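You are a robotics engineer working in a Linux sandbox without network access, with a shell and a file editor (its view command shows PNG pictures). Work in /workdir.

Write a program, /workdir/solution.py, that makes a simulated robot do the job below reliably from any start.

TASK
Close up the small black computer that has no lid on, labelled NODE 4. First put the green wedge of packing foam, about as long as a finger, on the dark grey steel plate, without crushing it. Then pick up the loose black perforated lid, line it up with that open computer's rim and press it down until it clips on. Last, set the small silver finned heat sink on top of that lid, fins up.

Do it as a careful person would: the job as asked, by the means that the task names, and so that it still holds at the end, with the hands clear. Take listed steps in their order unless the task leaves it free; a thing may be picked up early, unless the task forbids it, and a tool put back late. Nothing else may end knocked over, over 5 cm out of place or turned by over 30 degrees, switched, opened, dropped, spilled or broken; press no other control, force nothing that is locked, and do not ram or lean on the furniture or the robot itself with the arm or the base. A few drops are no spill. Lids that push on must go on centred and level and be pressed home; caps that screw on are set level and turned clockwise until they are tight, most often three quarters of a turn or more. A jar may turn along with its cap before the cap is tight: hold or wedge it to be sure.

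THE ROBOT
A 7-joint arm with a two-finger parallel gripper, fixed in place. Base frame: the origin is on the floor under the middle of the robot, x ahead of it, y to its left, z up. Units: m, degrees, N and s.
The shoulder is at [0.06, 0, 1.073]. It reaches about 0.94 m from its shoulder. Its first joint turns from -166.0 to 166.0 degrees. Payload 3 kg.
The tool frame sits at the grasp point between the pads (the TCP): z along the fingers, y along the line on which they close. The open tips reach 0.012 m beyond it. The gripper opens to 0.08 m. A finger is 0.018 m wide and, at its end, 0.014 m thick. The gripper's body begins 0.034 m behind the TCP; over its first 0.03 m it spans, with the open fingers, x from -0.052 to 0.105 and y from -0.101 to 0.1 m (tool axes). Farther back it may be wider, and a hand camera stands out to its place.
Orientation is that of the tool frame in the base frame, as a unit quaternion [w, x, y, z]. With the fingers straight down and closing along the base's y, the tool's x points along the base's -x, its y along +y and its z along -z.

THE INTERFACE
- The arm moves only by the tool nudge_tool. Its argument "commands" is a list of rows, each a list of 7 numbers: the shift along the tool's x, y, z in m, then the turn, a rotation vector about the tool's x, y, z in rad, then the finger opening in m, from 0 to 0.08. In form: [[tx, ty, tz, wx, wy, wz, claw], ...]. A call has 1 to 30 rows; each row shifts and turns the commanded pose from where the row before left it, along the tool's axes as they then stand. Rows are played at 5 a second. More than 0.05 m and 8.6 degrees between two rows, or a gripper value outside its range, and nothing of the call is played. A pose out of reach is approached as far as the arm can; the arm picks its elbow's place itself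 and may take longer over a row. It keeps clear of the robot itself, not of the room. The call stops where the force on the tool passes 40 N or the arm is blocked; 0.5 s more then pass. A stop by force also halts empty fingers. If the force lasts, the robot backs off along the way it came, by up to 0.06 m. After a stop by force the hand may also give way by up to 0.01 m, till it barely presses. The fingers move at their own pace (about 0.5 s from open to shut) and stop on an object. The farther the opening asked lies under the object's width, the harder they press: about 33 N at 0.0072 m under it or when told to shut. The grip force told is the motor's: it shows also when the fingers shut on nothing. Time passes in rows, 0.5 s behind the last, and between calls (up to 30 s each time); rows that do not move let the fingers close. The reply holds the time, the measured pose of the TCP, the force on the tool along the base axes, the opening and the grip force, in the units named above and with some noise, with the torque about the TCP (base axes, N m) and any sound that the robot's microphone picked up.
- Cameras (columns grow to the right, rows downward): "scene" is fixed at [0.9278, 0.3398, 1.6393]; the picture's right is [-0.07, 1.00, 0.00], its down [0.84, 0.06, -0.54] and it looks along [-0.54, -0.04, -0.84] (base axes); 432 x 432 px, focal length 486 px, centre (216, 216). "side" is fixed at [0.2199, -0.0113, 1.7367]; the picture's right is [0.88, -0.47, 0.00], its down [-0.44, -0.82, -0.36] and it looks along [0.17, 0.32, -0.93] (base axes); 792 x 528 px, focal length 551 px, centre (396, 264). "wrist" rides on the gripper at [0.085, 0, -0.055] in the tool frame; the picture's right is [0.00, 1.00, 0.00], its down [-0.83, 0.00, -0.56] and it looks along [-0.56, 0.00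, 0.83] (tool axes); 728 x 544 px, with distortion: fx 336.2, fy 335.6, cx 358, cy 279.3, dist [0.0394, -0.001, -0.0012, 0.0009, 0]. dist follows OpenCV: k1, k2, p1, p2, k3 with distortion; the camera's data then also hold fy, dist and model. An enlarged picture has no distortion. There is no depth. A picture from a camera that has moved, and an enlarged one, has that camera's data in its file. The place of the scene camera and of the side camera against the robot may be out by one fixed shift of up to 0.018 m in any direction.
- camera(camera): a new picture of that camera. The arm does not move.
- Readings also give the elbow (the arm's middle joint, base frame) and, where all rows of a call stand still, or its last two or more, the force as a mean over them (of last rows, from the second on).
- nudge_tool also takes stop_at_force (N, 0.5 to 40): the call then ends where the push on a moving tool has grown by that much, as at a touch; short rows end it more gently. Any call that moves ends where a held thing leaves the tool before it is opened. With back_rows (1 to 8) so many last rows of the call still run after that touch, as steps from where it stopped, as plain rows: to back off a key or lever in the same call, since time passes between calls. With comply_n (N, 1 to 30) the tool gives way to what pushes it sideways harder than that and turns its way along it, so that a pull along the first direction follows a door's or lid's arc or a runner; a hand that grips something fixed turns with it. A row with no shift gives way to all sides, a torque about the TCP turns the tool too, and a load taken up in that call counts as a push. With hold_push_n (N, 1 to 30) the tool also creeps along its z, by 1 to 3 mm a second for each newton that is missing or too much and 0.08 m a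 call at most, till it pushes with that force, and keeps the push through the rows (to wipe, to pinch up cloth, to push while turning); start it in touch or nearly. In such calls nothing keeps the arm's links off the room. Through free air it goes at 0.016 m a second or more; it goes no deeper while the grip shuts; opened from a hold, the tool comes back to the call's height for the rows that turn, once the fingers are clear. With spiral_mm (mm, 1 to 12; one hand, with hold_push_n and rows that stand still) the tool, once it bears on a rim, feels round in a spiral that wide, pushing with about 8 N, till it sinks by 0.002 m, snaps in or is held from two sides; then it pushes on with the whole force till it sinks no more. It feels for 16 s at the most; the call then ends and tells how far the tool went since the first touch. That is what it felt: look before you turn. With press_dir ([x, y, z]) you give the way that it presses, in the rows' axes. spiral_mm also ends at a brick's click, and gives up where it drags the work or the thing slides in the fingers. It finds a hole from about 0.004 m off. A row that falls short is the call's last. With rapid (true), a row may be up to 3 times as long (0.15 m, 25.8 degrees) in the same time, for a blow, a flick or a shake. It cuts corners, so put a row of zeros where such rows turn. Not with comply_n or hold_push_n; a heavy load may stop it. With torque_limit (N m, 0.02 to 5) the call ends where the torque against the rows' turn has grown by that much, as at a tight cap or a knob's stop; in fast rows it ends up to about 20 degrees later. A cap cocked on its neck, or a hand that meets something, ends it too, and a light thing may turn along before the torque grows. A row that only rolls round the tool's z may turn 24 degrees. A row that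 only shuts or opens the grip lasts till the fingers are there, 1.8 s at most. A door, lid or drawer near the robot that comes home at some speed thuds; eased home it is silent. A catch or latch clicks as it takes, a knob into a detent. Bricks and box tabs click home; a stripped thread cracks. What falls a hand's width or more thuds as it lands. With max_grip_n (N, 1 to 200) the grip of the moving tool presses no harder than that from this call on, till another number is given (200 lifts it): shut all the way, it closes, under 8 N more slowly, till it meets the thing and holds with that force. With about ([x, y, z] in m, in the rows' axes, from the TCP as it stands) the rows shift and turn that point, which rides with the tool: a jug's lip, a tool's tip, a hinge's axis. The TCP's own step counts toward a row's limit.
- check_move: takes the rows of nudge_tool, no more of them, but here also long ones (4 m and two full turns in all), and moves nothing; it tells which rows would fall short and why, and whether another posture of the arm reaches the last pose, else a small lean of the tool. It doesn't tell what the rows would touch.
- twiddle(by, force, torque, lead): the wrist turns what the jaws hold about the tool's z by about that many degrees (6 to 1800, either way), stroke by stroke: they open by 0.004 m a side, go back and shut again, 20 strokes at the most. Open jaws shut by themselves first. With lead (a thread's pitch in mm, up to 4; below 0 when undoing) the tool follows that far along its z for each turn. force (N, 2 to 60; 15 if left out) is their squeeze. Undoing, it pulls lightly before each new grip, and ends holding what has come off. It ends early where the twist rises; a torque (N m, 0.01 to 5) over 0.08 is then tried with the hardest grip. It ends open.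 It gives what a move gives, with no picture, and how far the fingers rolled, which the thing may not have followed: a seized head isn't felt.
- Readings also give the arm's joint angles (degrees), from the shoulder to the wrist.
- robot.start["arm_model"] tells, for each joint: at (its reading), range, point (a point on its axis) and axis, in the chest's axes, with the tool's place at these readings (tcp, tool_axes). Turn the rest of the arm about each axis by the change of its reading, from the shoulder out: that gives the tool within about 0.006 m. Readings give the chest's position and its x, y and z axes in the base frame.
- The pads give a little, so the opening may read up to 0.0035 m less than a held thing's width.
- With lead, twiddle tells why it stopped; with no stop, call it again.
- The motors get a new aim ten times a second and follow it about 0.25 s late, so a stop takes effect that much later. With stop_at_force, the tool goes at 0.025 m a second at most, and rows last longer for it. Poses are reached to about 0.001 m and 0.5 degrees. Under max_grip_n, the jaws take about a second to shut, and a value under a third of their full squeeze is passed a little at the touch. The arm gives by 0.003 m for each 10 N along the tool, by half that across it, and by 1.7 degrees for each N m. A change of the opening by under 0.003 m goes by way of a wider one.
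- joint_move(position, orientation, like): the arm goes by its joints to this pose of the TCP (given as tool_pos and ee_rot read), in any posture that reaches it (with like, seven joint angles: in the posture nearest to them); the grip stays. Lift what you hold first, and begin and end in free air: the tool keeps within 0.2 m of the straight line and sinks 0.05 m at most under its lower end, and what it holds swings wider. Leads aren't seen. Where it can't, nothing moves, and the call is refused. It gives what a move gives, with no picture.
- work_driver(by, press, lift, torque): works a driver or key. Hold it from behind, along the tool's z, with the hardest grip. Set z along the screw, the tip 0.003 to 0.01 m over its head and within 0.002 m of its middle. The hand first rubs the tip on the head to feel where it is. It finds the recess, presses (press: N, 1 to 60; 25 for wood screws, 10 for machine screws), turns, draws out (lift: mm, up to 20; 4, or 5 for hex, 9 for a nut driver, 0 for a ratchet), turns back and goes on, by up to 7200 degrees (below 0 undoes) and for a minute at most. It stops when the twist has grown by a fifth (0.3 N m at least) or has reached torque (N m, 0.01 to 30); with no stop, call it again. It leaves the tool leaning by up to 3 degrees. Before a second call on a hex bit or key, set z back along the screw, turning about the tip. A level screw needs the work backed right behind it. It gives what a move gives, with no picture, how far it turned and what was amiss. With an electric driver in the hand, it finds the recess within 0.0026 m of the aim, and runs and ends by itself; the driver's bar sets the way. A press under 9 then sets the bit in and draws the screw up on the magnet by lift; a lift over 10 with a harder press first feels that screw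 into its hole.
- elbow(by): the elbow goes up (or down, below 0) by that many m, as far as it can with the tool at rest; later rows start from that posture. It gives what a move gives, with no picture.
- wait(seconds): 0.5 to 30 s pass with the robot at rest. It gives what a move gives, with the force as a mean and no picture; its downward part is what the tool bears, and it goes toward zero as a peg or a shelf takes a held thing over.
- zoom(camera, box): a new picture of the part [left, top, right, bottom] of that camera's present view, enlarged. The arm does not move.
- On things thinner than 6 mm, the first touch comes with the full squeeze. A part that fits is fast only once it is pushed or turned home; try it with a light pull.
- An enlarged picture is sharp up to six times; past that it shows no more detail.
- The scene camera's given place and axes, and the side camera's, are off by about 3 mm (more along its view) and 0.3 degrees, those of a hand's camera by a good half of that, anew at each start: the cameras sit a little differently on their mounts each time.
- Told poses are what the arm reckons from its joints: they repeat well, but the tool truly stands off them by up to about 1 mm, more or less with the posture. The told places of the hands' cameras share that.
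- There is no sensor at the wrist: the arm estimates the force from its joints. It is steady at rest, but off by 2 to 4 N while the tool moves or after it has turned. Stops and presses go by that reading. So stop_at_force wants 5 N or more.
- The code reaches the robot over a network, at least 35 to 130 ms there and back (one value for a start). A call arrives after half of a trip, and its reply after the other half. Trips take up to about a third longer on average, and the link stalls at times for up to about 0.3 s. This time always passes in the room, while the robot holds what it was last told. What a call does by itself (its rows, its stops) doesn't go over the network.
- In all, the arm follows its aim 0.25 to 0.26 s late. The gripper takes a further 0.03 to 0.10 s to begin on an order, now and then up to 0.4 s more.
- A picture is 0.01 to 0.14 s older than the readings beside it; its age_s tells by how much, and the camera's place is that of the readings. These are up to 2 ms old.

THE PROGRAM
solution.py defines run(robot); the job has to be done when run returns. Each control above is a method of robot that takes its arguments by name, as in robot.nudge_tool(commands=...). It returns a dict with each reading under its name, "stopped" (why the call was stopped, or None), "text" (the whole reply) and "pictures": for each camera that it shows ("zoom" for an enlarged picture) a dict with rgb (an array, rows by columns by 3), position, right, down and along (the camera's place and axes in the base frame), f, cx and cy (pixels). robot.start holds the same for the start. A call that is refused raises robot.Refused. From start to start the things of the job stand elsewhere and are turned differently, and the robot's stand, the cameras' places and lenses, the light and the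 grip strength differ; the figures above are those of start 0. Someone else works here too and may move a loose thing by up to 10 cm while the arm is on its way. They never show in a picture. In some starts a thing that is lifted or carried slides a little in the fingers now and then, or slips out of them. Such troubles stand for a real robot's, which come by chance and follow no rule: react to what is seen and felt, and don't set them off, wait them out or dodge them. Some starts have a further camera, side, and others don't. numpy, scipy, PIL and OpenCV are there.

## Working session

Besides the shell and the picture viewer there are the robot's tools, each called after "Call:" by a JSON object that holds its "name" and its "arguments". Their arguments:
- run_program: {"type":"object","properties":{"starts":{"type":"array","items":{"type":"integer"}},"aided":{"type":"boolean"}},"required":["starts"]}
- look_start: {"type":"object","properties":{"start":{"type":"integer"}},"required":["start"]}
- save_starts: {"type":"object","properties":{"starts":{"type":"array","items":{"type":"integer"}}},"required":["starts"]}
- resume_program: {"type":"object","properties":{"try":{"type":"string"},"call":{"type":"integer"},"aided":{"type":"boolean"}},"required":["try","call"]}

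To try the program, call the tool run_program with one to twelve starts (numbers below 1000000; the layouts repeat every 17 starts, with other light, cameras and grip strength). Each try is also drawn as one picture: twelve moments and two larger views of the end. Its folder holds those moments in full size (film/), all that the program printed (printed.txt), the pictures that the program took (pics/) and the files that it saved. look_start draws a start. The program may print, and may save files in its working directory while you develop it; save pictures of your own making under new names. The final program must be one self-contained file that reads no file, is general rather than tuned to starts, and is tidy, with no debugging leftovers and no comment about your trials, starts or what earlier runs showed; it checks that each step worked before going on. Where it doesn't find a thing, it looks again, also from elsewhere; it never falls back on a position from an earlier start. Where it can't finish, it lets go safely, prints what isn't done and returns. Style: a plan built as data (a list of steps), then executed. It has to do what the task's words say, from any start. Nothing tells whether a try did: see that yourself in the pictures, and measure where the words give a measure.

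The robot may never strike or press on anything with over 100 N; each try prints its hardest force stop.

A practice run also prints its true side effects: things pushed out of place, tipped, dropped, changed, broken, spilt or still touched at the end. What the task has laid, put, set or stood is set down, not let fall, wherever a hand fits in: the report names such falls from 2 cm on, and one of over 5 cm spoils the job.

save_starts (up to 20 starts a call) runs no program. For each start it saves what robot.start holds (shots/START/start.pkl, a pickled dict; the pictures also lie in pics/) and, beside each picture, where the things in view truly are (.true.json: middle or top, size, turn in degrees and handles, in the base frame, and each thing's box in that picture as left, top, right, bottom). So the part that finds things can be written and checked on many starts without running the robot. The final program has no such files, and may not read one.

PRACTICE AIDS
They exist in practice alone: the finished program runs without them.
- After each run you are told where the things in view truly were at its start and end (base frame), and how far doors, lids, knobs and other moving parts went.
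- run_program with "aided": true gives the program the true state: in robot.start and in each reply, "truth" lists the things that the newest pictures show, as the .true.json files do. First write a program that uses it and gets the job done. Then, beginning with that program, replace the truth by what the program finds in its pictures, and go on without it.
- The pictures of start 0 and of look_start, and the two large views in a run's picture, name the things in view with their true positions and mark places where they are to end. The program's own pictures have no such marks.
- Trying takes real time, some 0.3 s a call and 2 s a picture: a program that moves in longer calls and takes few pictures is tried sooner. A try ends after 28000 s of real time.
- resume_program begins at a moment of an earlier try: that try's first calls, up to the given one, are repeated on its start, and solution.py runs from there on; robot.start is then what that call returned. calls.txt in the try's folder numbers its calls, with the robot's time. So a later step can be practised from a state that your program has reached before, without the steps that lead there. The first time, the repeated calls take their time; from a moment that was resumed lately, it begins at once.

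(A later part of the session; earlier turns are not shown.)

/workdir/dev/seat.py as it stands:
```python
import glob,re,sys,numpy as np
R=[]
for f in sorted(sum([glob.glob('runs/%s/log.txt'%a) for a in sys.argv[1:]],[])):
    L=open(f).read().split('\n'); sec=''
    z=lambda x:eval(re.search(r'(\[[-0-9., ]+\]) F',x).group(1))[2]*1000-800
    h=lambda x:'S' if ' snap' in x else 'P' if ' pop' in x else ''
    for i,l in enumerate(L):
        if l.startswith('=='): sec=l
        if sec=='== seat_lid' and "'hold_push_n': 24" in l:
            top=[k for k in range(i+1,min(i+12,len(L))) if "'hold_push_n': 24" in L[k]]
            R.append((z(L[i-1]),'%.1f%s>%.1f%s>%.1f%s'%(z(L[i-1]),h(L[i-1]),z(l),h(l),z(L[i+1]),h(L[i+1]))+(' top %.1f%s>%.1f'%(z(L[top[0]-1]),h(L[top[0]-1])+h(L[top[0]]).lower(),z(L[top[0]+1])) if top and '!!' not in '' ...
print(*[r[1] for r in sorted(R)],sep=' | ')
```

```bash
cd /workdir && cat > solution.py <<'EOF'
import numpy as np
def show(tag,r):
    T=[(t['name'][:5],t['centre'],t['yaw'],t['tilt']) for t in r.get('truth') or [] if t['name'] in('black computer lid','studded computer','heat sink')]
    print(tag,r['clock'],r['tool_pos'],r['wrist_force'],r['width'],r.get('heard'),(r.get('stopped') or '')[:30],T)
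def run(robot):
    show('start',robot.start)
    r=robot.camera(camera='wrist')
    print([(t['name'][:5],t['centre'],t['yaw'],t['tilt']) for t in r.get('truth') or [] if t['name'] in('black computer lid','studded computer','heat sink')])
EOF
```

```text
(no output)
```

Call:
{"name": "resume_program", "arguments": {"try": "066_start706", "call": 81, "aided": true}}

```text
start 706: the program ran to its end; ended at 117 s after 1 calls; force stops 0; side effects: none; picture: runs/067_start706/film.png
truly, at the start (base frame, m): foam wedge middle [0.803, -0.252, 0.835], turned -136.0 degrees; steel plate middle [0.423, -0.208, 0.782], turned -110.0 degrees; studded computer middle [0.808, -0.267, 0.817], turned 42.0 degrees; heat sink middle [0.854, 0.146, 0.785], turned -64.0 degrees; black computer lid middle [0.587, -0.092, 0.782], turned -135.0 degrees
truly, at the end (base frame, m): foam wedge middle [0.431, -0.21, 0.794], turned -170.0 degrees; steel plate middle [0.423, -0.208, 0.782], turned -110.0 degrees; studded computer middle [0.809, -0.267, 0.817], turned 42.0 degrees; heat sink middle [0.854, 0.146, 0.785], turned -64.0 degrees; black computer lid middle [0.809, -0.267, 0.832], turned -138.0 degrees; node 4 power button middle [0.76, -0.285, 0.82], slid to -0.0 (shut 0.0, open 0.001); memory card middle [0.777, -0.295, 0.809], turned 132.0 degrees; adapter lead plug middle [0.812, -0.321, 0.813], turned 42.0 degrees; router reset button middle [0.859, -0.227, 0.819], slid to -0.0 (shut 0.0, open 0.001); router power plug middle [0.836, -0.186, 0.813], turned -137.0 degrees; mini router middle [0.876, -0.201, 0.817], turned -137.0 degrees; adapter lead plug middle [0.902, -0.284, 0.813], turned -137.0 degrees; clear computer lid middle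 [0.915, -0.331, 0.828], turned -137.0 degrees; fan-cooled computer middle [0.908, -0.338, 0.817], turned -137.0 degrees; node 2 cooling fan middle [0.922, -0.326, 0.823], turned to -0.0 degrees (shut 0.0, open 360.0); node 3 power button middle [0.897, -0.164, 0.82], slid to -0.0 (shut 0.0, open 0.001)
truly, parts that move: node 2 cooling fan turns from 0 (shut) to 360 (open) degrees: -0 at the start, -0 to -0 on the way, -0 at the end; node 4 power button slides from 0 (shut) to 1 (open) mm: -0 at the start, -0 to -0 on the way, -0 at the end; router reset button slides from 0 (shut) to 1 (open) mm: -0 at the start, -0 to -0 on the way, -0 at the end; node 3 power button slides from 0 (shut) to 1 (open) mm: -0 at the start, -0 to -0 on the way, -0 at the end
start 116.5 [0.8086, -0.2667, 0.8929] [-0.1, -1.0, -0.8] 0.0799 None  [('studd', [0.809, -0.267, 0.817], 42.0, 0), ('heat ', [0.854, 0.146, 0.785], -64.0, 0), ('black', [0.809, -0.267, 0.832], -138.0, 0), ('black', [0.944, -0.145, 0.831], 43.0, 0), ('studd', [0.944, -0.145, 0.817], 43.0, 0)]
[('studd', [0.809, -0.267, 0.817], 42.0, 0), ('heat ', [0.854, 0.146, 0.785], -64.0, 0), ('black', [0.809, -0.267, 0.832], -138.0, 0)]
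```

Call:
{"name": "resume_program", "arguments": {"try": "066_start706", "call": 69, "aided": true}}

```text
start 706: the program ran to its end; ended at 99 s after 1 calls; force stops 0; side effects: pc4 is still touched; pc4/cap is still touched; picture: runs/068_start706/film.png
truly, at the start (base frame, m): foam wedge middle [0.803, -0.252, 0.835], turned -136.0 degrees; steel plate middle [0.423, -0.208, 0.782], turned -110.0 degrees; studded computer middle [0.808, -0.267, 0.817], turned 42.0 degrees; heat sink middle [0.854, 0.146, 0.785], turned -64.0 degrees; black computer lid middle [0.587, -0.092, 0.782], turned -135.0 degrees
truly, at the end (base frame, m): foam wedge middle [0.431, -0.21, 0.794], turned -170.0 degrees; steel plate middle [0.423, -0.208, 0.782], turned -110.0 degrees; studded computer middle [0.81, -0.267, 0.817], turned 42.0 degrees; heat sink middle [0.854, 0.146, 0.785], turned -64.0 degrees; black computer lid middle [0.81, -0.267, 0.83], turned -138.0 degrees; memory card middle [0.779, -0.296, 0.809], turned 132.0 degrees; node 4 power button middle [0.762, -0.285, 0.82], slid to -0.0 (shut 0.0, open 0.001); adapter lead plug middle [0.813, -0.322, 0.813], turned 42.0 degrees; router power plug middle [0.836, -0.186, 0.813], turned -137.0 degrees; mini router middle [0.876, -0.201, 0.817], turned -137.0 degrees; adapter lead plug middle [0.902, -0.284, 0.813], turned -137.0 degrees; clear computer lid middle [0.915, -0.331, 0.828], turned -137.0 degrees; fan-cooled computer middle [0.907, -0.338, 0.817], turned -137.0 degrees; node 2 cooling fan middle [0.921, -0.326, 0.823], turned to -0.0 degrees (shut 0.0, open 360.0); foam board middle [0.945, -0.26, 0.792], turned -135.0 degrees; adapter lead plug middle [0.948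, -0.2, 0.813], turned 43.0 degrees
truly, parts that move: node 2 cooling fan turns from 0 (shut) to 360 (open) degrees: -0 at the start, -0 to -0 on the way, -0 at the end; node 4 power button slides from 0 (shut) to 1 (open) mm: -0 at the start, -0 to -0 on the way, -0 at the end
start 98.6 [0.8107, -0.2665, 0.841] [-5.7, -1.1, 23.1] 0.066 snap  [('studd', [0.81, -0.267, 0.817], 42.0, 0), ('heat ', [0.854, 0.146, 0.785], -64.0, 0), ('black', [0.81, -0.267, 0.83], -138.0, 0), ('black', [0.944, -0.145, 0.831], 43.0, 0), ('studd', [0.944, -0.145, 0.817], 43.0, 0)]
[('studd', [0.81, -0.267, 0.817], 42.0, 0), ('heat ', [0.854, 0.146, 0.785], -64.0, 0), ('black', [0.81, -0.267, 0.83], -138.0, 0)]
```

```bash
cd /workdir && python3 dev/seat.py '06*' '05*' | tr '|' '\n' | head -80; grep -l "L=\[[-0-9.]*, [-0-9.]*, 0.832" runs/*/log.txt | wc -l
```

```text
41.2>40.6>41.3 top 46.3S>46.3 
 41.4>39.5S>39.7 top 44.1>43.8 
 41.4>40.4>41.4 
 41.4>40.4S>41.3P 
 41.4>40.4S>41.4P 
 41.4>40.5>41.6 
 41.4>40.6>41.4 
 41.7>40.3>40.9 top 44.7>44.6 
 41.9>40.0S>40.4 top 44.6>44.5 
 41.9>40.5S>40.8 top 44.7>44.7 
 41.9>40.6S>40.6 top 44.7>44.8 
 42.0>40.1S>40.4 top 44.6>44.7 
 42.0>40.4S>40.9 top 45.0>45.0 
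 42.0>40.4S>40.9 top 45.1>46.1 
 42.0>40.6S>40.7 top 44.8>44.9 
 42.1>40.5S>40.8 top 45.1>45.0 
 42.1>40.5S>40.9 top 44.8>45.0 
 42.1>40.6S>40.8 top 44.7>44.8 
 42.1>40.6S>40.8 top 44.9>44.8 
 42.2>40.6S>40.9 top 45.0>44.9 
 42.3>40.5S>40.8 top 44.9>45.0 
 42.4>40.8S>40.9 top 45.3>45.0 
 42.4>40.9S>41.0 top 45.3>45.1 
 42.4>40.9S>41.1 top 45.2>45.1 
 42.4>41.1S>41.3 top 45.4>45.3 
 42.4>41.2S>41.9 top 45.1>45.1 
 42.5>40.7S>41.4 top 44.6>44.5 
 42.5>40.9S>41.0 top 45.1>45.2 
 42.6>41.1>41.3 top 45.4>45.3 
 42.8>41.6S>41.8 top 45.0>45.0 
 42.9>40.7S>41.0 top 45.1>44.8 
 43.2>41.6S>41.8 top 45.6>45.6 
 43.5>40.3S>40.7 top 44.9>45.0 
 43.6>41.6S>42.0 top 44.4>44.1 
 43.6>42.0S>42.3 top 45.0>45.0 
 44.2>40.5S>40.6 top 44.9>44.8 
 44.2>42.0S>42.2 top 45.3>45.3 
 44.4>42.4S>42.7 top 44.9>44.9
103
```

```bash
cd /workdir && for f in runs/*/log.txt; do l=$(grep -o "L=\[[^]]*\]" $f | tail -1); h=$(grep -o "H=\[[^]]*\]" $f | tail -1); echo "$f $l $h"; done | awk '{print $4, $9}' | sort | uniq -c; for f in runs/*/log.txt; do l=$(grep -o "L=\[[^]]*\]" $f | tail -1); echo "$f $l"; done | grep "0.832,"; grep -l "0.8461\]" runs/0[56]*/log.txt
```

```text
     16  
      2 0.782, 
     14 0.782, 0.785,
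      1 0.795, 
      2 0.798, 0.785,
      1 0.819, 
      1 0.823, 
      1 0.83, 0.785,
     13 0.83, 0.838,
      2 0.831, 
      1 0.831, 0.785,
      1 0.831, 0.794,
      2 0.831, 0.81,
     79 0.831, 0.838,
      2 0.832, 
      1 0.832, 0.785,
runs/017_start11/log.txt L=[0.384, -0.708, 0.832, 178.0, 0.0]
runs/040_start103/log.txt L=[0.71, 0.333, 0.832, -93.0, 0.0]
runs/064_start601/log.txt L=[0.709, 0.333, 0.832, -93.0, 0.0]
runs/052_start507/log.txt
runs/053_start424/log.txt
runs/065_start616/log.txt
```

Call:
{"name": "resume_program", "arguments": {"try": "066_start706", "call": 76, "aided": true}}

```text
start 706: the program ran to its end; ended at 109 s after 1 calls; force stops 0; side effects: pc4/cap is still touched; picture: runs/069_start706/film.png
truly, at the start (base frame, m): foam wedge middle [0.803, -0.252, 0.835], turned -136.0 degrees; steel plate middle [0.423, -0.208, 0.782], turned -110.0 degrees; studded computer middle [0.808, -0.267, 0.817], turned 42.0 degrees; heat sink middle [0.854, 0.146, 0.785], turned -64.0 degrees; black computer lid middle [0.587, -0.092, 0.782], turned -135.0 degrees
truly, at the end (base frame, m): foam wedge middle [0.431, -0.21, 0.794], turned -170.0 degrees; steel plate middle [0.423, -0.208, 0.782], turned -110.0 degrees; studded computer middle [0.809, -0.267, 0.817], turned 42.0 degrees; heat sink middle [0.854, 0.146, 0.785], turned -64.0 degrees; black computer lid middle [0.809, -0.267, 0.832], turned -138.0 degrees; memory card middle [0.778, -0.295, 0.809], turned 132.0 degrees; node 4 power button middle [0.761, -0.285, 0.82], slid to -0.0 (shut 0.0, open 0.001); adapter lead plug middle [0.812, -0.322, 0.813], turned 42.0 degrees; router power plug middle [0.836, -0.186, 0.813], turned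 -137.0 degrees; mini router middle [0.876, -0.201, 0.817], turned -137.0 degrees; adapter lead plug middle [0.902, -0.284, 0.813], turned -137.0 degrees; clear computer lid middle [0.915, -0.331, 0.828], turned -137.0 degrees; fan-cooled computer middle [0.907, -0.338, 0.817], turned -137.0 degrees; node 2 cooling fan middle [0.921, -0.326, 0.823], turned to -0.0 degrees (shut 0.0, open 360.0); foam board middle [0.945, -0.26, 0.792], turned -135.0 degrees; adapter lead plug middle [0.948, -0.2, 0.813], turned 43.0 degrees
truly, parts that move: node 4 power button slides from 0 (shut) to 1 (open) mm: -0 at the start, -0 to -0 on the way, -0 at the end; node 2 cooling fan turns from 0 (shut) to 360 (open) degrees: -0 at the start, -0 to -0 on the way, -0 at the end
start 109.1 [0.8094, -0.267, 0.8467] [-0.5, 0.4, 1.2] 0.0333 snap stopped in row 12: the force o [('studd', [0.809, -0.267, 0.817], 42.0, 0), ('heat ', [0.854, 0.146, 0.785], -64.0, 0), ('black', [0.809, -0.267, 0.832], -138.0, 0)]
[('studd', [0.809, -0.267, 0.817], 42.0, 0), ('heat ', [0.854, 0.146, 0.785], -64.0, 0), ('black', [0.809, -0.267, 0.832], -138.0, 0)]
```

```bash
cd /workdir && for r in 064_start601 052_start507 053_start424 065_start616; do echo "--- $r"; awk '/== seat_lid/{p=1} /== pick_sink/{p=0} p' runs/$r/log.txt | grep -v -E "^(search|refine)" | sed -E 's/ q \[[^]]*\]//' | cut -c1-230 | tail -24; done
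```

```text
--- 064_start601
  #8 135.1 nudge 1  [0.7082, 0.332, 0.8413] F [1.9, 0.1, 1.8] w 0.0658 35.0    L=[0.708, 0.333, 0.832, -93.0, 0.0]
  #9 135.9 nudge 1  [0.7082, 0.3319, 0.8413] F [1.9, 0.1, 1.9] w 0.0658 35.3   
  #10 136.7 nudge 1  [0.7082, 0.3319, 0.8413] F [1.7, -0.1, 2.2] w 0.0658 35.1   
  #11 138.0 nudge 4  [0.708, 0.332, 0.8609] F [1.6, -1.2, -1.4] w 0.0658 34.7    C=[0.708, 0.333, 0.817, 87.0, 0.0] L=[0.708, 0.333, 0.851, -93.0, 0.0]
== seat_lid
  #12 139.1 nudge 2  [0.7085, 0.3333, 0.8639] F [1.0, -0.7, -1.9] w 0.0658 35.3    L=[0.709, 0.334, 0.854, -94.0, 0.0]
  #13 camera {'camera': 'wrist'}
  #14 camera {'camera': 'wrist'} L=[0.709, 0.334, 0.855, -94.0, 0.0]
  #15 140.4 nudge 2  [0.7082, 0.3312, 0.8466] F [1.4, -0.2, -1.2] w 0.0658 34.9    L=[0.708, 0.332, 0.837, -93.0, 0.0]
  #16 143.1 nudge 14 {'stop_at_force': 6} [0.7082, 0.3312, 0.8412] F [-1.6, -0.6, 1.1] w 0.0658 35.0  the row's line, as far along as the tool got   C=[0.708, 0.332, 0.817, 87.0, 0.0] L=[0.708, 0.332, 0.832, -94.0, 0.0]
  #17 144.9 nudge 6 {'hold_push_n': 24} [0.7095, 0.3319, 0.8406] F [-5.4, -3.2, 23.6] w 0.0658 34.6    C=[0.709, 0.333, 0.816, 87.0, 0.0] L=[0.71, 0.333, 0.831, -93.0, 0.0]
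  #18 146.6 nudge 6 {'hold_push_n': 2} [0.7081, 0.3316, 0.8413] F [-0.6, -0.2, 2.5] w 0.0658 35.1    C=[0.708, 0.332, 0.817, 87.0, 0.0] L=[0.708, 0.333, 0.832, -94.0, 0.0]
  #19 147.6 nudge 2  [0.708, 0.3316, 0.8414] F [-0.6, -0.2, 0.8] w 0.0658 35.0   
  #20 148.8 nudge 2  [0.7079, 0.3317, 0.841] F [-0.7, -0.4, -0.1] w 0.0798 0.0   
  #21 149.8 nudge 2  [0.7081, 0.3315, 0.8588] F [-0.2, -1.3, 0.4] w 0.0798 0.1   
== press_lid_home
  #22 151.0 nudge 2  [0.708, 0.3316, 0.8593] F [-0.2, -1.6, 1.0] w 0.0341 0.1   
  #23 152.4 nudge 4 {'stop_at_force': 6} [0.7083, 0.3329, 0.8514] F [0.2, 1.1, -0.8] w 0.0341 0.0   
  #24 155.3 nudge 13 {'stop_at_force': 6} [0.7083, 0.3329, 0.8463] F [0.3, -1.0, 0.6] w 0.0341 0.4  the row's line, as far along as the tool got snap  C=[0.709, 0.333, 0.817, 87.0, 0.0] L=[0.709, 0.333, 0.832, -93.0, 0.0]
  #25 157.1 nudge 6 {'hold_push_n': 24} [0.7098, 0.3338, 0.846] F [-4.7, -3.6, 24.3] w 0.0346 1.8    C=[0.71, 0.333, 0.816, 87.0, 0.0] L=[0.71, 0.334, 0.832, -93.0, 0.0]
  #26 158.9 nudge 6 {'hold_push_n': 2} [0.7089, 0.3329, 0.8463] F [-0.5, 1.1, 1.7] w 0.0341 0.0    C=[0.709, 0.333, 0.817, 87.0, 0.0] L=[0.709, 0.333, 0.832, -93.0, 0.0]
  #27 160.3 nudge 4  [0.7088, 0.3329, 0.8947] F [-2.3, -0.7, -1.3] w 0.0341 0.1    C=[0.709, 0.332, 0.817, 87.0, 0.0]
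  #28 161.5 nudge 2  [0.7088, 0.3329, 0.8947] F [-2.4, -1.0, -1.4] w 0.0801 0.1   
  #29 164.3 nudge 11  [0.4612, 0.2058, 1.1009] F [0.3, -2.8, -0.2] w 0.0801 0.1   
--- 052_start507
== seat_lid
  #45 65.7 nudge 5  [0.5202, 0.3433, 0.8268] F [-1.1, 0.0, -1.1] w 0.0659 38.9    L=[0.52, 0.342, 0.817, -93.0, 0.0]
  #46 67.9 nudge 8  [0.7107, 0.3344, 0.8637] F [-2.7, -1.4, -1.2] w 0.0659 38.3    L=[0.711, 0.333, 0.854, -93.0, 0.0]
  #47 camera {'camera': 'wrist'} L=[0.711, 0.334, 0.854, -93.0, 0.0]
  #48 camera {'camera': 'wrist'}
  #49 69.3 nudge 2  [0.7101, 0.3344, 0.8469] F [-2.2, -0.4, -0.7] w 0.0659 39.6    L=[0.71, 0.333, 0.837, -92.0, 0.0]
  #50 72.4 nudge 13 {'stop_at_force': 6} [0.7104, 0.3344, 0.842] F [1.5, 0.9, 0.3] w 0.0659 39.1  the row's line, as far along as the tool got   L=[0.71, 0.334, 0.832, -93.0, 0.0]
  #51 74.2 nudge 6 {'hold_push_n': 24} [0.7116, 0.335, 0.8406] F [-4.0, -2.1, 23.3] w 0.0659 39.6  snap  C=[0.712, 0.334, 0.816, 87.0, 0.0] L=[0.712, 0.334, 0.83, -93.0, 0.0]
  #52 76.0 nudge 6 {'hold_push_n': 2} [0.7105, 0.3343, 0.8407] F [2.0, 1.7, 2.7] w 0.0659 39.1    C=[0.71, 0.333, 0.817, 87.0, 0.0] L=[0.71, 0.333, 0.831, -93.0, 0.0]
  #53 77.0 nudge 2  [0.7104, 0.3342, 0.8407] F [1.1, 0.6, 0.9] w 0.0659 39.1   
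  #54 78.2 nudge 2  [0.7104, 0.3343, 0.8407] F [0.9, 0.5, -0.6] w 0.0799 0.1   
  #55 79.2 nudge 2  [0.7101, 0.3343, 0.8589] F [0.5, -0.6, -0.6] w 0.0799 0.1   
== press_lid_home
  #56 80.6 nudge 2  [0.7101, 0.3344, 0.8588] F [0.1, -0.5, -0.7] w 0.0333 0.0   
  #57 82.1 nudge 4 {'stop_at_force': 6} [0.7109, 0.3332, 0.8521] F [2.1, 1.7, 2.0] w 0.0333 0.1   
  #58 85.3 nudge 13 {'stop_at_force': 6} [0.7106, 0.3333, 0.8448] F [-0.4, -2.1, -1.0] w 0.0333 0.0  the row's line, as far along as the tool got   C=[0.711, 0.334, 0.817, 87.0, 0.0] L=[0.711, 0.334, 0.831, -92.0, 0.0]
  #59 87.1 nudge 6 {'hold_push_n': 24} [0.7125, 0.3344, 0.8446] F [-5.1, -3.5, 23.3] w 0.0333 0.2    C=[0.713, 0.335, 0.816, 87.0, 0.0] L=[0.713, 0.335, 0.83, -92.0, 0.0]
  #60 89.0 nudge 6 {'hold_push_n': 2} [0.7113, 0.3339, 0.8449] F [1.4, -0.8, 3.0] w 0.0333 0.1    C=[0.712, 0.334, 0.817, 87.0, 0.0] L=[0.712, 0.334, 0.831, -93.0, 0.0]
  #61 90.4 nudge 4  [0.7109, 0.3338, 0.8924] F [-0.8, -1.6, -1.6] w 0.0333 0.0   
  #62 91.8 nudge 2  [0.7107, 0.3337, 0.8926] F [-0.6, -1.8, -1.2] w 0.0799 0.0   
== check_lid
  #63 92.8 nudge 2  [0.7106, 0.3338, 0.8915] F [-1.1, -2.0, -0.8] w 0.0799 0.2   
  #64 camera {'camera': 'wrist'}
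--- 053_start424
== seat_lid
  #251 442.4 nudge 2  [0.41, 0.4685, 0.827] F [0.8, 0.4, -1.1] w 0.0659 32.8    L=[0.41, 0.469, 0.817, -48.0, 0.0]
  #252 444.6 nudge 8  [0.5492, 0.5957, 0.8637] F [0.6, -0.6, -1.5] w 0.0659 32.6    L=[0.549, 0.596, 0.854, -48.0, 0.0]
  #253 camera {'camera': 'wrist'}
  #254 camera {'camera': 'wrist'}
  #255 445.9 nudge 2  [0.5494, 0.5965, 0.8472] F [0.8, -1.3, -1.8] w 0.0659 32.3    L=[0.549, 0.597, 0.837, -48.0, 0.0]
  #256 446.9 nudge 2  [0.5503, 0.5952, 0.8475] F [0.6, 0.1, -1.0] w 0.0659 33.2    L=[0.55, 0.596, 0.837, -48.0, 0.0]
  #257 449.8 nudge 14 {'stop_at_force': 6} [0.5499, 0.5965, 0.8423] F [-0.7, 0.2, 1.9] w 0.0659 32.9  the row's line, as far along as the tool got   C=[0.55, 0.597, 0.817, 132.0, 0.0] L=[0.55, 0.597, 0.832, -48.0, 0.0]
  #258 451.7 nudge 6 {'hold_push_n': 24} [0.5506, 0.5974, 0.8405] F [-4.1, -3.2, 22.2] w 0.0659 33.1  snap  C=[0.551, 0.598, 0.816, 132.0, 0.0] L=[0.551, 0.598, 0.83, -48.0, 0.0]
  #259 453.5 nudge 6 {'hold_push_n': 2} [0.5501, 0.5962, 0.8408] F [0.1, 1.0, 2.3] w 0.0659 32.9    C=[0.55, 0.596, 0.817, 132.0, 0.0] L=[0.55, 0.596, 0.831, -48.0, 0.0]
  #260 454.5 nudge 2  [0.5501, 0.5961, 0.8408] F [-0.4, 1.1, 2.1] w 0.0659 32.9   
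  #261 455.7 nudge 2  [0.5501, 0.5962, 0.8398] F [0.5, -0.9, -0.4] w 0.0797 0.1   
  #262 456.6 nudge 2  [0.5499, 0.5961, 0.8578] F [-0.9, 0.2, 0.5] w 0.0797 0.1   
== press_lid_home
  #263 458.0 nudge 2  [0.5499, 0.5961, 0.8579] F [-0.9, -0.1, 0.4] w 0.0337 0.0   
  #264 459.2 nudge 3 {'stop_at_force': 6} [0.5498, 0.5971, 0.8524] F [1.0, 0.7, -0.5] w 0.0337 0.0   
  #265 462.6 nudge 14 {'stop_at_force': 6} [0.549, 0.5958, 0.8449] F [-0.5, -0.8, 1.0] w 0.0337 0.1  the row's line, as far along as the tool got  
  #266 464.4 nudge 6 {'hold_push_n': 24} [0.5499, 0.5971, 0.8446] F [-3.9, -4.2, 23.9] w 0.0337 0.4    C=[0.551, 0.597, 0.816, 132.0, 0.0] L=[0.551, 0.597, 0.83, -48.0, 0.0]
  #267 466.1 nudge 6 {'hold_push_n': 2} [0.5489, 0.5961, 0.845] F [-0.8, 0.2, 2.4] w 0.0337 0.1    C=[0.55, 0.597, 0.817, 132.0, 0.0] L=[0.55, 0.597, 0.831, -48.0, 0.0]
  #268 467.5 nudge 4  [0.549, 0.5961, 0.8936] F [0.4, 0.0, -0.8] w 0.0337 0.1   
  #269 468.7 nudge 2  [0.5491, 0.5961, 0.8938] F [0.3, 0.1, -0.6] w 0.0799 0.1   
== check_lid
  #270 469.7 nudge 2  [0.5488, 0.5962, 0.8924] F [-0.8, -0.7, 0.3] w 0.0799 0.0   
  #271 camera {'camera': 'wrist'}
--- 065_start616
== seat_lid
  #46 68.7 nudge 5  [0.4087, 0.4683, 0.8251] F [0.0, -3.7, -2.3] w 0.066 30.1    L=[0.409, 0.468, 0.815, -47.0, 0.0]
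  #47 70.9 nudge 8  [0.5497, 0.5962, 0.865] F [0.3, -2.2, -0.7] w 0.066 30.5    L=[0.55, 0.596, 0.855, -48.0, 0.0]
  #48 camera {'camera': 'wrist'}
  #49 camera {'camera': 'wrist'}
  #50 72.3 nudge 2  [0.5497, 0.5962, 0.8476] F [0.5, -2.5, -1.3] w 0.066 30.5    L=[0.55, 0.596, 0.837, -48.0, 0.0]
  #51 75.0 nudge 13 {'stop_at_force': 6} [0.5499, 0.5961, 0.842] F [-1.6, -0.7, 1.9] w 0.066 30.5  the row's line, as far along as the tool got   C=[0.55, 0.596, 0.817, 132.0, 0.0] L=[0.55, 0.596, 0.832, -48.0, 0.0]
  #52 76.8 nudge 6 {'hold_push_n': 24} [0.5507, 0.5976, 0.8404] F [-5.3, -6.0, 22.6] w 0.066 29.8  snap  C=[0.551, 0.598, 0.816, 132.0, 0.0] L=[0.551, 0.598, 0.83, -48.0, 0.0]
  #53 78.7 nudge 6 {'hold_push_n': 2} [0.5494, 0.5959, 0.8409] F [-1.4, 0.2, 2.8] w 0.066 30.5    C=[0.55, 0.596, 0.817, 132.0, 0.0] L=[0.55, 0.596, 0.831, -48.0, 0.0]
  #54 79.7 nudge 2  [0.5493, 0.5958, 0.8409] F [-0.9, 0.4, 0.3] w 0.066 29.7   
  #55 80.7 nudge 2  [0.5493, 0.5958, 0.8408] F [-0.8, 0.4, -0.3] w 0.08 0.1    C=[0.549, 0.596, 0.817, 132.0, 0.0] L=[0.549, 0.596, 0.831, -48.0, 0.0]
  #56 81.7 nudge 2  [0.5496, 0.596, 0.8583] F [-1.0, 0.9, -0.8] w 0.08 0.2   
== press_lid_home
  #57 83.1 nudge 2  [0.5496, 0.596, 0.8583] F [-0.6, 1.1, -0.7] w 0.0338 0.0   
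  #58 84.3 nudge 3 {'stop_at_force': 6} [0.5496, 0.5961, 0.8532] F [0.0, -0.8, 1.0] w 0.0338 0.0   
  #59 87.5 nudge 14 {'stop_at_force': 6} [0.5494, 0.5959, 0.8451] F [-1.8, -1.1, 1.7] w 0.0338 0.3  the row's line, as far along as the tool got   C=[0.55, 0.596, 0.817, 132.0, 0.0] L=[0.55, 0.596, 0.831, -48.0, 0.0]
  #60 89.3 nudge 6 {'hold_push_n': 24} [0.5499, 0.5968, 0.8449] F [-5.5, -5.3, 24.6] w 0.0341 0.7    C=[0.55, 0.597, 0.816, 132.0, 0.0] L=[0.55, 0.597, 0.83, -48.0, 0.0]
  #61 91.1 nudge 6 {'hold_push_n': 2} [0.5492, 0.5964, 0.8461] F [-0.7, -0.2, 2.2] w 0.0338 0.0    C=[0.55, 0.596, 0.817, 132.0, 0.0] L=[0.55, 0.596, 0.831, -48.0, 0.0]
  #62 92.5 nudge 4  [0.5483, 0.596, 0.8953] F [0.4, -0.1, -0.8] w 0.0338 0.0   
  #63 93.7 nudge 2  [0.5483, 0.5961, 0.8955] F [0.3, -0.4, -0.5] w 0.08 0.0   
== check_lid
  #64 94.8 nudge 2  [0.5498, 0.5956, 0.8929] F [0.5, -0.8, 1.0] w 0.08 0.0   
  #65 camera {'camera': 'wrist'}
```

Call:
{"name": "resume_program", "arguments": {"try": "066_start706", "call": 77, "aided": true}}

```text
start 706: the program ran to its end; ended at 111 s after 1 calls; force stops 0; side effects: pc4/cap is still touched; picture: runs/070_start706/film.png
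truly, at the start (base frame, m): foam wedge middle [0.803, -0.252, 0.835], turned -136.0 degrees; steel plate middle [0.423, -0.208, 0.782], turned -110.0 degrees; studded computer middle [0.808, -0.267, 0.817], turned 42.0 degrees; heat sink middle [0.854, 0.146, 0.785], turned -64.0 degrees; black computer lid middle [0.587, -0.092, 0.782], turned -135.0 degrees
truly, at the end (base frame, m): foam wedge middle [0.431, -0.21, 0.794], turned -170.0 degrees; steel plate middle [0.423, -0.208, 0.782], turned -110.0 degrees; studded computer middle [0.81, -0.267, 0.816], turned 42.0 degrees; heat sink middle [0.854, 0.146, 0.785], turned -64.0 degrees; black computer lid middle [0.81, -0.267, 0.832], turned -138.0 degrees; memory card middle [0.778, -0.296, 0.809], turned 132.0 degrees; node 4 power button middle [0.761, -0.285, 0.82], slid to -0.0 (shut 0.0, open 0.001); adapter lead plug middle [0.813, -0.322, 0.813], turned 42.0 degrees; router power plug middle [0.836, -0.186, 0.813], turned -137.0 degrees; mini router middle [0.876, -0.201, 0.817], turned -137.0 degrees; adapter lead plug middle [0.902, -0.284, 0.813], turned -137.0 degrees; clear computer lid middle [0.915, -0.331, 0.828], turned -137.0 degrees; fan-cooled computer middle [0.908, -0.338, 0.817], turned -137.0 degrees; node 2 cooling fan middle [0.922, -0.326, 0.823], turned to -0.0 degrees (shut 0.0, open 360.0); foam board middle [0.945, -0.26, 0.792], turned -135.0 degrees; adapter lead plug middle [0.949, -0.2, 0.813], turned 43.0 degrees
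truly, parts that move: node 4 power button slides from 0 (shut) to 1 (open) mm: -0 at the start, -0 to -0 on the way, -0 at the end; node 2 cooling fan turns from 0 (shut) to 360 (open) degrees: -0 at the start, -0 to -0 on the way, -0 at the end
start 110.8 [0.81, -0.2674, 0.8464] [-6.0, 3.4, 25.6] 0.0333 None  [('studd', [0.81, -0.267, 0.816], 42.0, 0), ('heat ', [0.854, 0.146, 0.785], -64.0, 0), ('black', [0.81, -0.267, 0.832], -138.0, 0), ('black', [0.944, -0.145, 0.831], 43.0, 0)]
[('studd', [0.81, -0.267, 0.816], 42.0, 0), ('heat ', [0.854, 0.146, 0.785], -64.0, 0), ('black', [0.81, -0.267, 0.832], -138.0, 0)]
```

```bash
cd /workdir && for r in 040_start103 ; do echo "--- $r"; cat runs/$r/log.txt | grep -v -E "^(search|refine)" | sed -E 's/ q \[[^]]*\]//' | cut -c1-230 | tail -24; done; grep -h " pop" runs/0[3-6]*/log.txt | sed -E 's/ q \[[^]]*\]//' | cut -c1-220 | head -30
cat > solution.py <<'EOF'
import numpy as np
def show(tag,r):
    T=[(t['name'][:5],t['centre'],t['yaw'],t['tilt']) for t in r.get('truth') or [] if t['name'] in('black computer lid','studded computer') and np.hypot(*(np.array(t['centre'][:2])-r['tool_pos'][:2]))<0.1]
    print(tag,r['tool_pos'],r['wrist_force'],r['width'],r.get('heard'),(r.get('stopped') or '')[:30],T)
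def run(robot):
    show('start',robot.start)
    w=0.0335
    def n(tag,rows,**k):
        r=robot.nudge_tool(commands=rows,**k); show(tag,r); return r
    Z=lambda w:[0,0,0,0,0,0,w]
    n('30',[Z(w)]*15,hold_push_n=30)
    n('2',[Z(w)]*6,hold_push_n=2)
    n('up',[[0,0,-0.005,0,0,0,w],Z(w)])
    r=n('open',[Z(0.08)]*3)
    dz=r['tool_pos'][2]-0.8425
    n('down',[[0,0,dz/4,0,0,0,0.08]]*4+[Z(0.08)])
    n('grip',[Z(0)]*4,max_grip_n=200)
    for i in range(4): n('pull',[[0,0,-0.001,0,0,0,0]]*2+[Z(0)])
EOF
```

```text
--- 040_start103
  #61 166.8 nudge 2  [0.7103, 0.3366, 0.8457] F [-1.1, 0.1, 1.3] w 0.0659 32.9    L=[0.711, 0.336, 0.834, -93.0, 0.0]
  #62 170.4 nudge 22 {'stop_at_force': 5} [0.7102, 0.3368, 0.8417] F [2.4, -1.3, 0.0] w 0.0659 32.9  the row's line, as far along as the tool got   L=[0.711, 0.336, 0.83, -92.0, 0.0]
  #63 171.4 nudge 2  [0.7102, 0.3363, 0.8495] F [1.0, 0.5, -3.0] w 0.0659 33.3    L=[0.711, 0.336, 0.838, -92.0, 0.0]
  #64 172.4 nudge 2  [0.7091, 0.3355, 0.8459] F [3.0, -0.5, -0.6] w 0.0659 32.9    L=[0.71, 0.335, 0.835, -92.0, 0.0]
  #65 175.5 nudge 22 {'stop_at_force': 5} [0.7092, 0.3354, 0.8418] F [-2.8, 0.6, 0.2] w 0.0659 33.1  the row's line, as far along as the tool got   L=[0.71, 0.335, 0.83, -93.0, 0.0]
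  #66 176.5 nudge 2  [0.7097, 0.3355, 0.8494] F [-1.7, 0.7, -1.3] w 0.0659 33.4    L=[0.71, 0.335, 0.838, -93.0, 1.0]
  #67 177.4 nudge 2  [0.7102, 0.3344, 0.8464] F [-1.5, -0.7, -1.5] w 0.0659 33.2    C=[0.711, 0.333, 0.817, 88.0, 0.0] L=[0.711, 0.334, 0.835, -93.0, 0.0]
  #68 180.6 nudge 23 {'stop_at_force': 5} [0.7104, 0.3342, 0.8432] F [0.1, 0.1, 1.3] w 0.0659 32.8  the row's line, as far along as the tool got   L=[0.711, 0.334, 0.832, -93.0, 0.0]
  #69 181.5 nudge 2  [0.7101, 0.3342, 0.851] F [-1.2, 0.6, 0.0] w 0.0659 32.2    L=[0.711, 0.333, 0.84, -93.0, 0.0]
  #70 182.5 nudge 2  [0.7092, 0.3342, 0.8455] F [0.8, 1.6, 0.5] w 0.0659 33.4    L=[0.71, 0.334, 0.834, -93.0, 1.0]
  #71 185.1 nudge 21 {'stop_at_force': 5} [0.7092, 0.3343, 0.8433] F [-0.8, -1.7, 1.4] w 0.0659 32.9  the row's line, as far along as the tool got   C=[0.709, 0.333, 0.817, 88.0, 0.0] L=[0.71, 0.333, 0.832, -93.0, 0.0]
  #72 186.1 nudge 2  [0.7092, 0.3342, 0.8508] F [-1.2, -0.4, 0.8] w 0.0659 32.7    L=[0.71, 0.333, 0.839, -93.0, 0.0]
  #73 187.0 nudge 2  [0.7095, 0.3352, 0.8463] F [-1.3, 0.7, -0.4] w 0.0659 32.4    L=[0.71, 0.334, 0.835, -93.0, 0.0]
  #74 189.7 nudge 23 {'stop_at_force': 5} [0.7096, 0.3353, 0.8434] F [-1.1, -0.5, 2.7] w 0.0659 32.7  the row's line, as far along as the tool got   C=[0.71, 0.335, 0.817, 88.0, 0.0] L=[0.71, 0.335, 0.832, -93.0, 0.0]
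  #75 190.7 nudge 2  [0.7098, 0.3353, 0.8507] F [-0.2, 1.4, 1.3] w 0.0659 33.1    L=[0.71, 0.335, 0.839, -93.0, 0.0]
  #76 191.6 nudge 2  [0.7093, 0.333, 0.8466] F [0.0, -1.4, 0.5] w 0.0659 32.5    L=[0.71, 0.332, 0.835, -93.0, 0.0]
  #77 194.4 nudge 23 {'stop_at_force': 5} [0.7098, 0.3331, 0.8434] F [-0.2, 0.0, 0.0] w 0.0659 33.1  the row's line, as far along as the tool got   L=[0.71, 0.332, 0.832, -93.0, 0.0]
  #78 195.3 nudge 2  [0.7097, 0.3329, 0.8507] F [-0.6, 0.2, -0.6] w 0.0659 33.3    L=[0.71, 0.332, 0.839, -93.0, 0.0]
  #79 196.3 nudge 2  [0.7097, 0.334, 0.8462] F [0.3, 2.2, -0.3] w 0.0659 32.9    L=[0.71, 0.333, 0.835, -93.0, 0.0]
  #80 198.4 nudge 23 {'stop_at_force': 5} [0.7099, 0.3342, 0.8433] F [0.7, -1.3, 2.0] w 0.0659 33.0  the row's line, as far along as the tool got   C=[0.71, 0.333, 0.817, 88.0, 0.0] L=[0.71, 0.333, 0.832, -93.0, 0.0]
  #81 199.4 nudge 2  [0.7097, 0.3342, 0.851] F [-0.5, -1.1, -1.4] w 0.0659 32.4    L=[0.71, 0.333, 0.84, -93.0, 0.0]
  #82 200.6 nudge 2  [0.7097, 0.3343, 0.851] F [-0.2, -0.9, -1.1] w 0.0799 0.2    L=[0.71, 0.333, 0.832, -93.0, 0.0]
  #83 201.9 nudge 4  [0.7096, 0.3352, 0.9012] F [-1.8, -0.9, -0.2] w 0.0799 0.0   
  #84 204.7 nudge 11  [0.4593, 0.2062, 1.1002] F [-0.3, -0.3, 0.0] w 0.0799 0.0   
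  #7 77.2 nudge 6 {'hold_push_n': 2} [0.7102, 0.3325, 0.8397] F [1.3, -0.1, 2.1] w 0.0659 32.8  pop  C=[0.711, 0.333, 0.817, 87.0, 0.0] L=[0.711, 0.333, 0.831, -92.0, 0.0]
  #7 134.3 nudge 6 {'hold_push_n': 2} [0.7084, 0.3326, 0.8413] F [1.9, 0.1, 2.2] w 0.0658 34.9  pop  C=[0.709, 0.334, 0.817, 87.0, 0.0] L=[0.709, 0.334, 0.832, -93.0, 0.0]
  #7 134.3 nudge 6 {'hold_push_n': 2} [0.7083, 0.3322, 0.8414] F [1.8, 0.4, 1.7] w 0.0658 34.9  pop  C=[0.709, 0.333, 0.817, 87.0, 0.0] L=[0.709, 0.333, 0.832, -93.0, 0.0]
  #87 128.6 nudge 2  [0.7606, 0.3323, 0.8407] F [-0.4, 0.5, 0.8] w 0.0659 25.7  pop 
```

Call:
{"name": "resume_program", "arguments": {"try": "066_start706", "call": 77, "aided": true}}

```text
start 706: the program ran to its end; ended at 126 s after 10 calls; force stops 0; side effects: pc4/cap is still touched; picture: runs/071_start706/film.png
truly, at the start (base frame, m): foam wedge middle [0.803, -0.252, 0.835], turned -136.0 degrees; steel plate middle [0.423, -0.208, 0.782], turned -110.0 degrees; studded computer middle [0.808, -0.267, 0.817], turned 42.0 degrees; heat sink middle [0.854, 0.146, 0.785], turned -64.0 degrees; black computer lid middle [0.587, -0.092, 0.782], turned -135.0 degrees
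truly, at the end (base frame, m): foam wedge middle [0.431, -0.21, 0.794], turned -170.0 degrees; steel plate middle [0.423, -0.208, 0.782], turned -110.0 degrees; studded computer middle [0.808, -0.267, 0.824], turned 42.0 degrees; heat sink middle [0.854, 0.146, 0.785], turned -64.0 degrees; black computer lid middle [0.808, -0.267, 0.839], turned -138.0 degrees; memory card middle [0.777, -0.295, 0.817], turned 132.0 degrees; node 4 power button middle [0.76, -0.285, 0.828], slid to -0.0 (shut 0.0, open 0.001); adapter lead plug middle [0.811, -0.321, 0.821], turned 42.0 degrees; router power plug middle [0.836, -0.186, 0.813], turned -137.0 degrees; mini router middle [0.876, -0.201, 0.817], turned -137.0 degrees; adapter lead plug middle [0.902, -0.285, 0.813], turned -137.0 degrees; clear computer lid middle [0.916, -0.331, 0.828], turned -137.0 degrees; fan-cooled computer middle [0.908, -0.338, 0.817], turned -137.0 degrees; node 2 cooling fan middle [0.922, -0.326, 0.823], turned to -0.0 degrees (shut 0.0, open 360.0); foam board middle [0.945, -0.26, 0.792], turned -135.0 degrees; adapter lead plug middle [0.949, -0.2, 0.813], turned 43.0 degrees
truly, parts that move: node 4 power button slides from 0 (shut) to 1 (open) mm: -0 at the start, -0 to -0 on the way, -0 at the end; node 2 cooling fan turns from 0 (shut) to 360 (open) degrees: -0 at the start, -0 to -0 on the way, -0 at the end
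start [0.81, -0.2674, 0.8464] [-6.0, 3.4, 25.6] 0.0333 None  [('studd', [0.81, -0.267, 0.816], 42.0, 0), ('black', [0.81, -0.267, 0.832], -138.0, 0)]
30 [0.8111, -0.2681, 0.8463] [-4.5, 2.1, 30.2] 0.0333 None  [('studd', [0.811, -0.268, 0.816], 42.0, 0), ('black', [0.811, -0.268, 0.832], -138.0, 0)]
2 [0.8085, -0.2673, 0.8473] [-1.0, -1.0, 2.5] 0.0333 None  [('studd', [0.808, -0.267, 0.817], 42.0, 0), ('black', [0.809, -0.267, 0.832], -138.0, 0)]
up [0.8085, -0.2671, 0.8522] [1.9, -1.1, 0.4] 0.0333 None  [('studd', [0.808, -0.267, 0.817], 42.0, 0), ('black', [0.809, -0.267, 0.832], -138.0, 0)]
open [0.8085, -0.2671, 0.8522] [1.8, -1.3, -0.4] 0.0799 None  [('studd', [0.808, -0.267, 0.817], 42.0, 0), ('black', [0.809, -0.267, 0.832], -138.0, 0)]
down [0.8087, -0.267, 0.8427] [0.7, -1.1, -0.3] 0.0799 None  [('studd', [0.808, -0.267, 0.817], 42.0, 0), ('black', [0.809, -0.267, 0.832], -138.0, 0)]
grip [0.8087, -0.267, 0.8427] [0.6, 0.1, -0.2] 0.066 None  [('studd', [0.808, -0.267, 0.817], 42.0, 0), ('black', [0.809, -0.267, 0.832], -138.0, 0)]
pull [0.8086, -0.2669, 0.8443] [-0.1, -0.5, -1.2] 0.066 None  [('studd', [0.808, -0.267, 0.818], 42.0, 0), ('black', [0.808, -0.267, 0.833], -138.0, 0)]
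pull [0.8088, -0.267, 0.8458] [0.7, -1.3, -2.3] 0.066 None  [('studd', [0.808, -0.267, 0.82], 42.0, 0), ('black', [0.808, -0.267, 0.835], -138.0, 0)]
pull [0.8087, -0.2668, 0.8486] [0.3, -1.7, -1.9] 0.066 None  [('studd', [0.808, -0.267, 0.823], 42.0, 0), ('black', [0.808, -0.267, 0.838], -138.0, 0)]
pull [0.8088, -0.2668, 0.8504] [0.0, -2.5, 0.0] 0.066 None  [('studd', [0.808, -0.267, 0.824], 42.0, 0), ('black', [0.808, -0.267, 0.839], -138.0, 0)]
```

```bash
cd /workdir
cat > /tmp/head.py <<'EOF'
import numpy as np
def show(tag,r):
    T=[(t['name'][:5],t['centre'],t['yaw'],t['tilt']) for t in r.get('truth') or [] if t['name'] in('black computer lid','studded computer') and np.hypot(*(np.array(t['centre'][:2])-r['tool_pos'][:2]))<0.1]
    print(tag,r['tool_pos'],r['wrist_force'],r['width'],r.get('heard'),(r.get('stopped') or '')[:18],*[t[1] for t in T])
Z=lambda w:[0,0,0,0,0,0,w]
def run(robot):
    show('start',robot.start)
    def n(tag,rows,**k):
        r=robot.nudge_tool(commands=rows,**k); show(tag,r); return r
    go(n,robot.start)
EOF
cat /tmp/head.py - > solution.py <<'EOF'
def go(n,r):
    w=0.0335
    dz=r['tool_pos'][2]-0.8485
    n('down',[[0,0,dz/4,0,0,0,w]]*4+[Z(w)])
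    for i in range(12): n('slow',[[0,0,0.0002,0,0,0,w]]*4+[Z(w)])
    n('24',[Z(w)]*6,hold_push_n=24)
    n('2',[Z(w)]*6,hold_push_n=2)
EOF
```

```text
(no output)
```

Call:
{"name": "resume_program", "arguments": {"try": "066_start706", "call": 75, "aided": true}}

```text
start 706: the program ran to its end; ended at 130 s after 15 calls; force stops 0; side effects: pc4/cap is still touched; picture: runs/072_start706/film.png
truly, at the start (base frame, m): foam wedge middle [0.803, -0.252, 0.835], turned -136.0 degrees; steel plate middle [0.423, -0.208, 0.782], turned -110.0 degrees; studded computer middle [0.808, -0.267, 0.817], turned 42.0 degrees; heat sink middle [0.854, 0.146, 0.785], turned -64.0 degrees; black computer lid middle [0.587, -0.092, 0.782], turned -135.0 degrees
truly, at the end (base frame, m): foam wedge middle [0.431, -0.21, 0.794], turned -170.0 degrees; steel plate middle [0.423, -0.208, 0.782], turned -110.0 degrees; studded computer middle [0.809, -0.267, 0.817], turned 42.0 degrees; heat sink middle [0.854, 0.146, 0.785], turned -64.0 degrees; black computer lid middle [0.809, -0.267, 0.831], turned -138.0 degrees; memory card middle [0.778, -0.296, 0.809], turned 132.0 degrees; node 4 power button middle [0.761, -0.285, 0.82], slid to -0.0 (shut 0.0, open 0.001); adapter lead plug middle [0.813, -0.322, 0.813], turned 42.0 degrees; router power plug middle [0.836, -0.186, 0.813], turned -137.0 degrees; mini router middle [0.876, -0.201, 0.817], turned -137.0 degrees; adapter lead plug middle [0.902, -0.285, 0.813], turned -137.0 degrees; clear computer lid middle [0.915, -0.331, 0.828], turned -137.0 degrees; fan-cooled computer middle [0.908, -0.338, 0.817], turned -137.0 degrees; node 2 cooling fan middle [0.922, -0.326, 0.823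], turned to -0.0 degrees (shut 0.0, open 360.0); foam board middle [0.945, -0.26, 0.792], turned -135.0 degrees; adapter lead plug middle [0.949, -0.2, 0.813], turned 43.0 degrees
truly, parts that move: node 4 power button slides from 0 (shut) to 1 (open) mm: -0 at the start, -0 to -0 on the way, -0 at the end; node 2 cooling fan turns from 0 (shut) to 360 (open) degrees: -0 at the start, -0 to -0 on the way, -0 at the end
start [0.8084, -0.2666, 0.8525] [-0.4, 1.0, 0.9] 0.0333 None  [0.809, -0.267, 0.817] [0.809, -0.267, 0.832]
down [0.8085, -0.2666, 0.8488] [-0.9, 0.4, 1.7] 0.0333 None  [0.809, -0.267, 0.817] [0.809, -0.267, 0.832]
slow [0.8084, -0.2665, 0.8479] [-0.8, 0.5, 1.5] 0.0333 None  [0.809, -0.267, 0.817] [0.809, -0.267, 0.832]
slow [0.8086, -0.2667, 0.8469] [-0.6, 0.9, 2.0] 0.0333 None  [0.809, -0.267, 0.817] [0.809, -0.267, 0.832]
slow [0.8087, -0.2667, 0.8464] [-1.1, -0.6, 4.1] 0.0333 None  [0.809, -0.267, 0.817] [0.809, -0.267, 0.832]
slow [0.8088, -0.2667, 0.8464] [-1.5, -0.3, 5.4] 0.0337 None  [0.809, -0.267, 0.817] [0.809, -0.267, 0.832]
slow [0.809, -0.2668, 0.8464] [-2.3, 0.3, 7.2] 0.0337 None  [0.809, -0.267, 0.817] [0.809, -0.267, 0.832]
slow [0.8091, -0.2668, 0.8464] [-1.7, 0.2, 7.1] 0.0337 None  [0.809, -0.267, 0.817] [0.809, -0.267, 0.832]
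slow [0.8092, -0.2669, 0.8462] [-2.1, 0.5, 7.3] 0.0337 None  [0.809, -0.267, 0.817] [0.81, -0.267, 0.832]
slow [0.8093, -0.2672, 0.8462] [-0.8, 1.6, 7.8] 0.0337 None  [0.809, -0.267, 0.817] [0.81, -0.267, 0.832]
slow [0.8092, -0.2672, 0.8461] [-0.9, 0.8, 9.2] 0.0337 None  [0.809, -0.267, 0.817] [0.81, -0.267, 0.832]
slow [0.8093, -0.2671, 0.8461] [-1.2, 1.3, 9.2] 0.0337 None  [0.809, -0.267, 0.817] [0.81, -0.267, 0.832]
slow [0.8091, -0.2672, 0.8461] [0.2, 1.2, 9.4] 0.0337 None  [0.809, -0.267, 0.817] [0.809, -0.267, 0.832]
slow [0.8099, -0.2674, 0.8461] [-3.2, -0.1, 12.3] 0.0337 None  [0.81, -0.267, 0.817] [0.81, -0.267, 0.832]
24 [0.8101, -0.2674, 0.8449] [-2.3, 1.3, 23.6] 0.0337 snap  [0.81, -0.268, 0.817] [0.81, -0.268, 0.83]
2 [0.8087, -0.2668, 0.8455] [-1.3, 0.4, 0.7] 0.0333 None  [0.809, -0.267, 0.817] [0.809, -0.267, 0.831]
```

```bash
cd /workdir && cat /tmp/head.py - > solution.py <<'EOF'
def go(n,r):
    w=0.0335
    dz=r['tool_pos'][2]-0.849
    n('down',[[0,0,dz/4,0,0,0,w]]*4+[Z(w)],stop_at_force=6)
    n('slow',[[0,0,0.0003,0,0,0,w]]*30,stop_at_force=6)
    n('24',[Z(w)]*6,hold_push_n=24)
    n('2',[Z(w)]*6,hold_push_n=2)
EOF
```

```text
(no output)
```

Call:
{"name": "resume_program", "arguments": {"try": "066_start706", "call": 75, "aided": true}}

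```text
start 706: the program ran to its end; ended at 116 s after 4 calls; force stops 0; side effects: pc4/cap is still touched; picture: runs/073_start706/film.png
truly, at the start (base frame, m): foam wedge middle [0.803, -0.252, 0.835], turned -136.0 degrees; steel plate middle [0.423, -0.208, 0.782], turned -110.0 degrees; studded computer middle [0.808, -0.267, 0.817], turned 42.0 degrees; heat sink middle [0.854, 0.146, 0.785], turned -64.0 degrees; black computer lid middle [0.587, -0.092, 0.782], turned -135.0 degrees
truly, at the end (base frame, m): foam wedge middle [0.431, -0.21, 0.794], turned -170.0 degrees; steel plate middle [0.423, -0.208, 0.782], turned -110.0 degrees; studded computer middle [0.809, -0.267, 0.817], turned 42.0 degrees; heat sink middle [0.854, 0.146, 0.785], turned -64.0 degrees; black computer lid middle [0.809, -0.267, 0.831], turned -138.0 degrees; memory card middle [0.778, -0.296, 0.809], turned 132.0 degrees; node 4 power button middle [0.761, -0.285, 0.82], slid to -0.0 (shut 0.0, open 0.001); adapter lead plug middle [0.812, -0.322, 0.813], turned 42.0 degrees; router power plug middle [0.836, -0.186, 0.813], turned -137.0 degrees; mini router middle [0.876, -0.201, 0.817], turned -137.0 degrees; adapter lead plug middle [0.902, -0.284, 0.813], turned -137.0 degrees; clear computer lid middle [0.915, -0.331, 0.828], turned -137.0 degrees; fan-cooled computer middle [0.908, -0.338, 0.817], turned -137.0 degrees; node 2 cooling fan middle [0.922, -0.326, 0.823], turned to -0.0 degrees (shut 0.0, open 360.0); foam board middle [0.945, -0.26, 0.792], turned -135.0 degrees; adapter lead plug middle [0.949, -0.2, 0.813], turned 43.0 degrees
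truly, parts that move: node 4 power button slides from 0 (shut) to 1 (open) mm: -0 at the start, -0 to -0 on the way, -0 at the end; node 2 cooling fan turns from 0 (shut) to 360 (open) degrees: -0 at the start, -0 to -0 on the way, -0 at the end
start [0.8084, -0.2666, 0.8525] [-0.4, 1.0, 0.9] 0.0333 None  [0.809, -0.267, 0.817] [0.809, -0.267, 0.832]
down [0.8085, -0.2666, 0.8489] [0.3, -0.5, 1.4] 0.0333 None  [0.809, -0.267, 0.817] [0.809, -0.267, 0.832]
slow [0.809, -0.2667, 0.8464] [-1.9, 0.9, 0.5] 0.0333 None stopped in row 19: [0.809, -0.267, 0.817] [0.809, -0.267, 0.832]
24 [0.8102, -0.2677, 0.8449] [-7.2, 3.2, 24.8] 0.0333 snap  [0.81, -0.268, 0.816] [0.81, -0.268, 0.83]
2 [0.8094, -0.2673, 0.8453] [-1.4, -0.3, 2.6] 0.0333 None  [0.809, -0.267, 0.817] [0.809, -0.267, 0.831]
```

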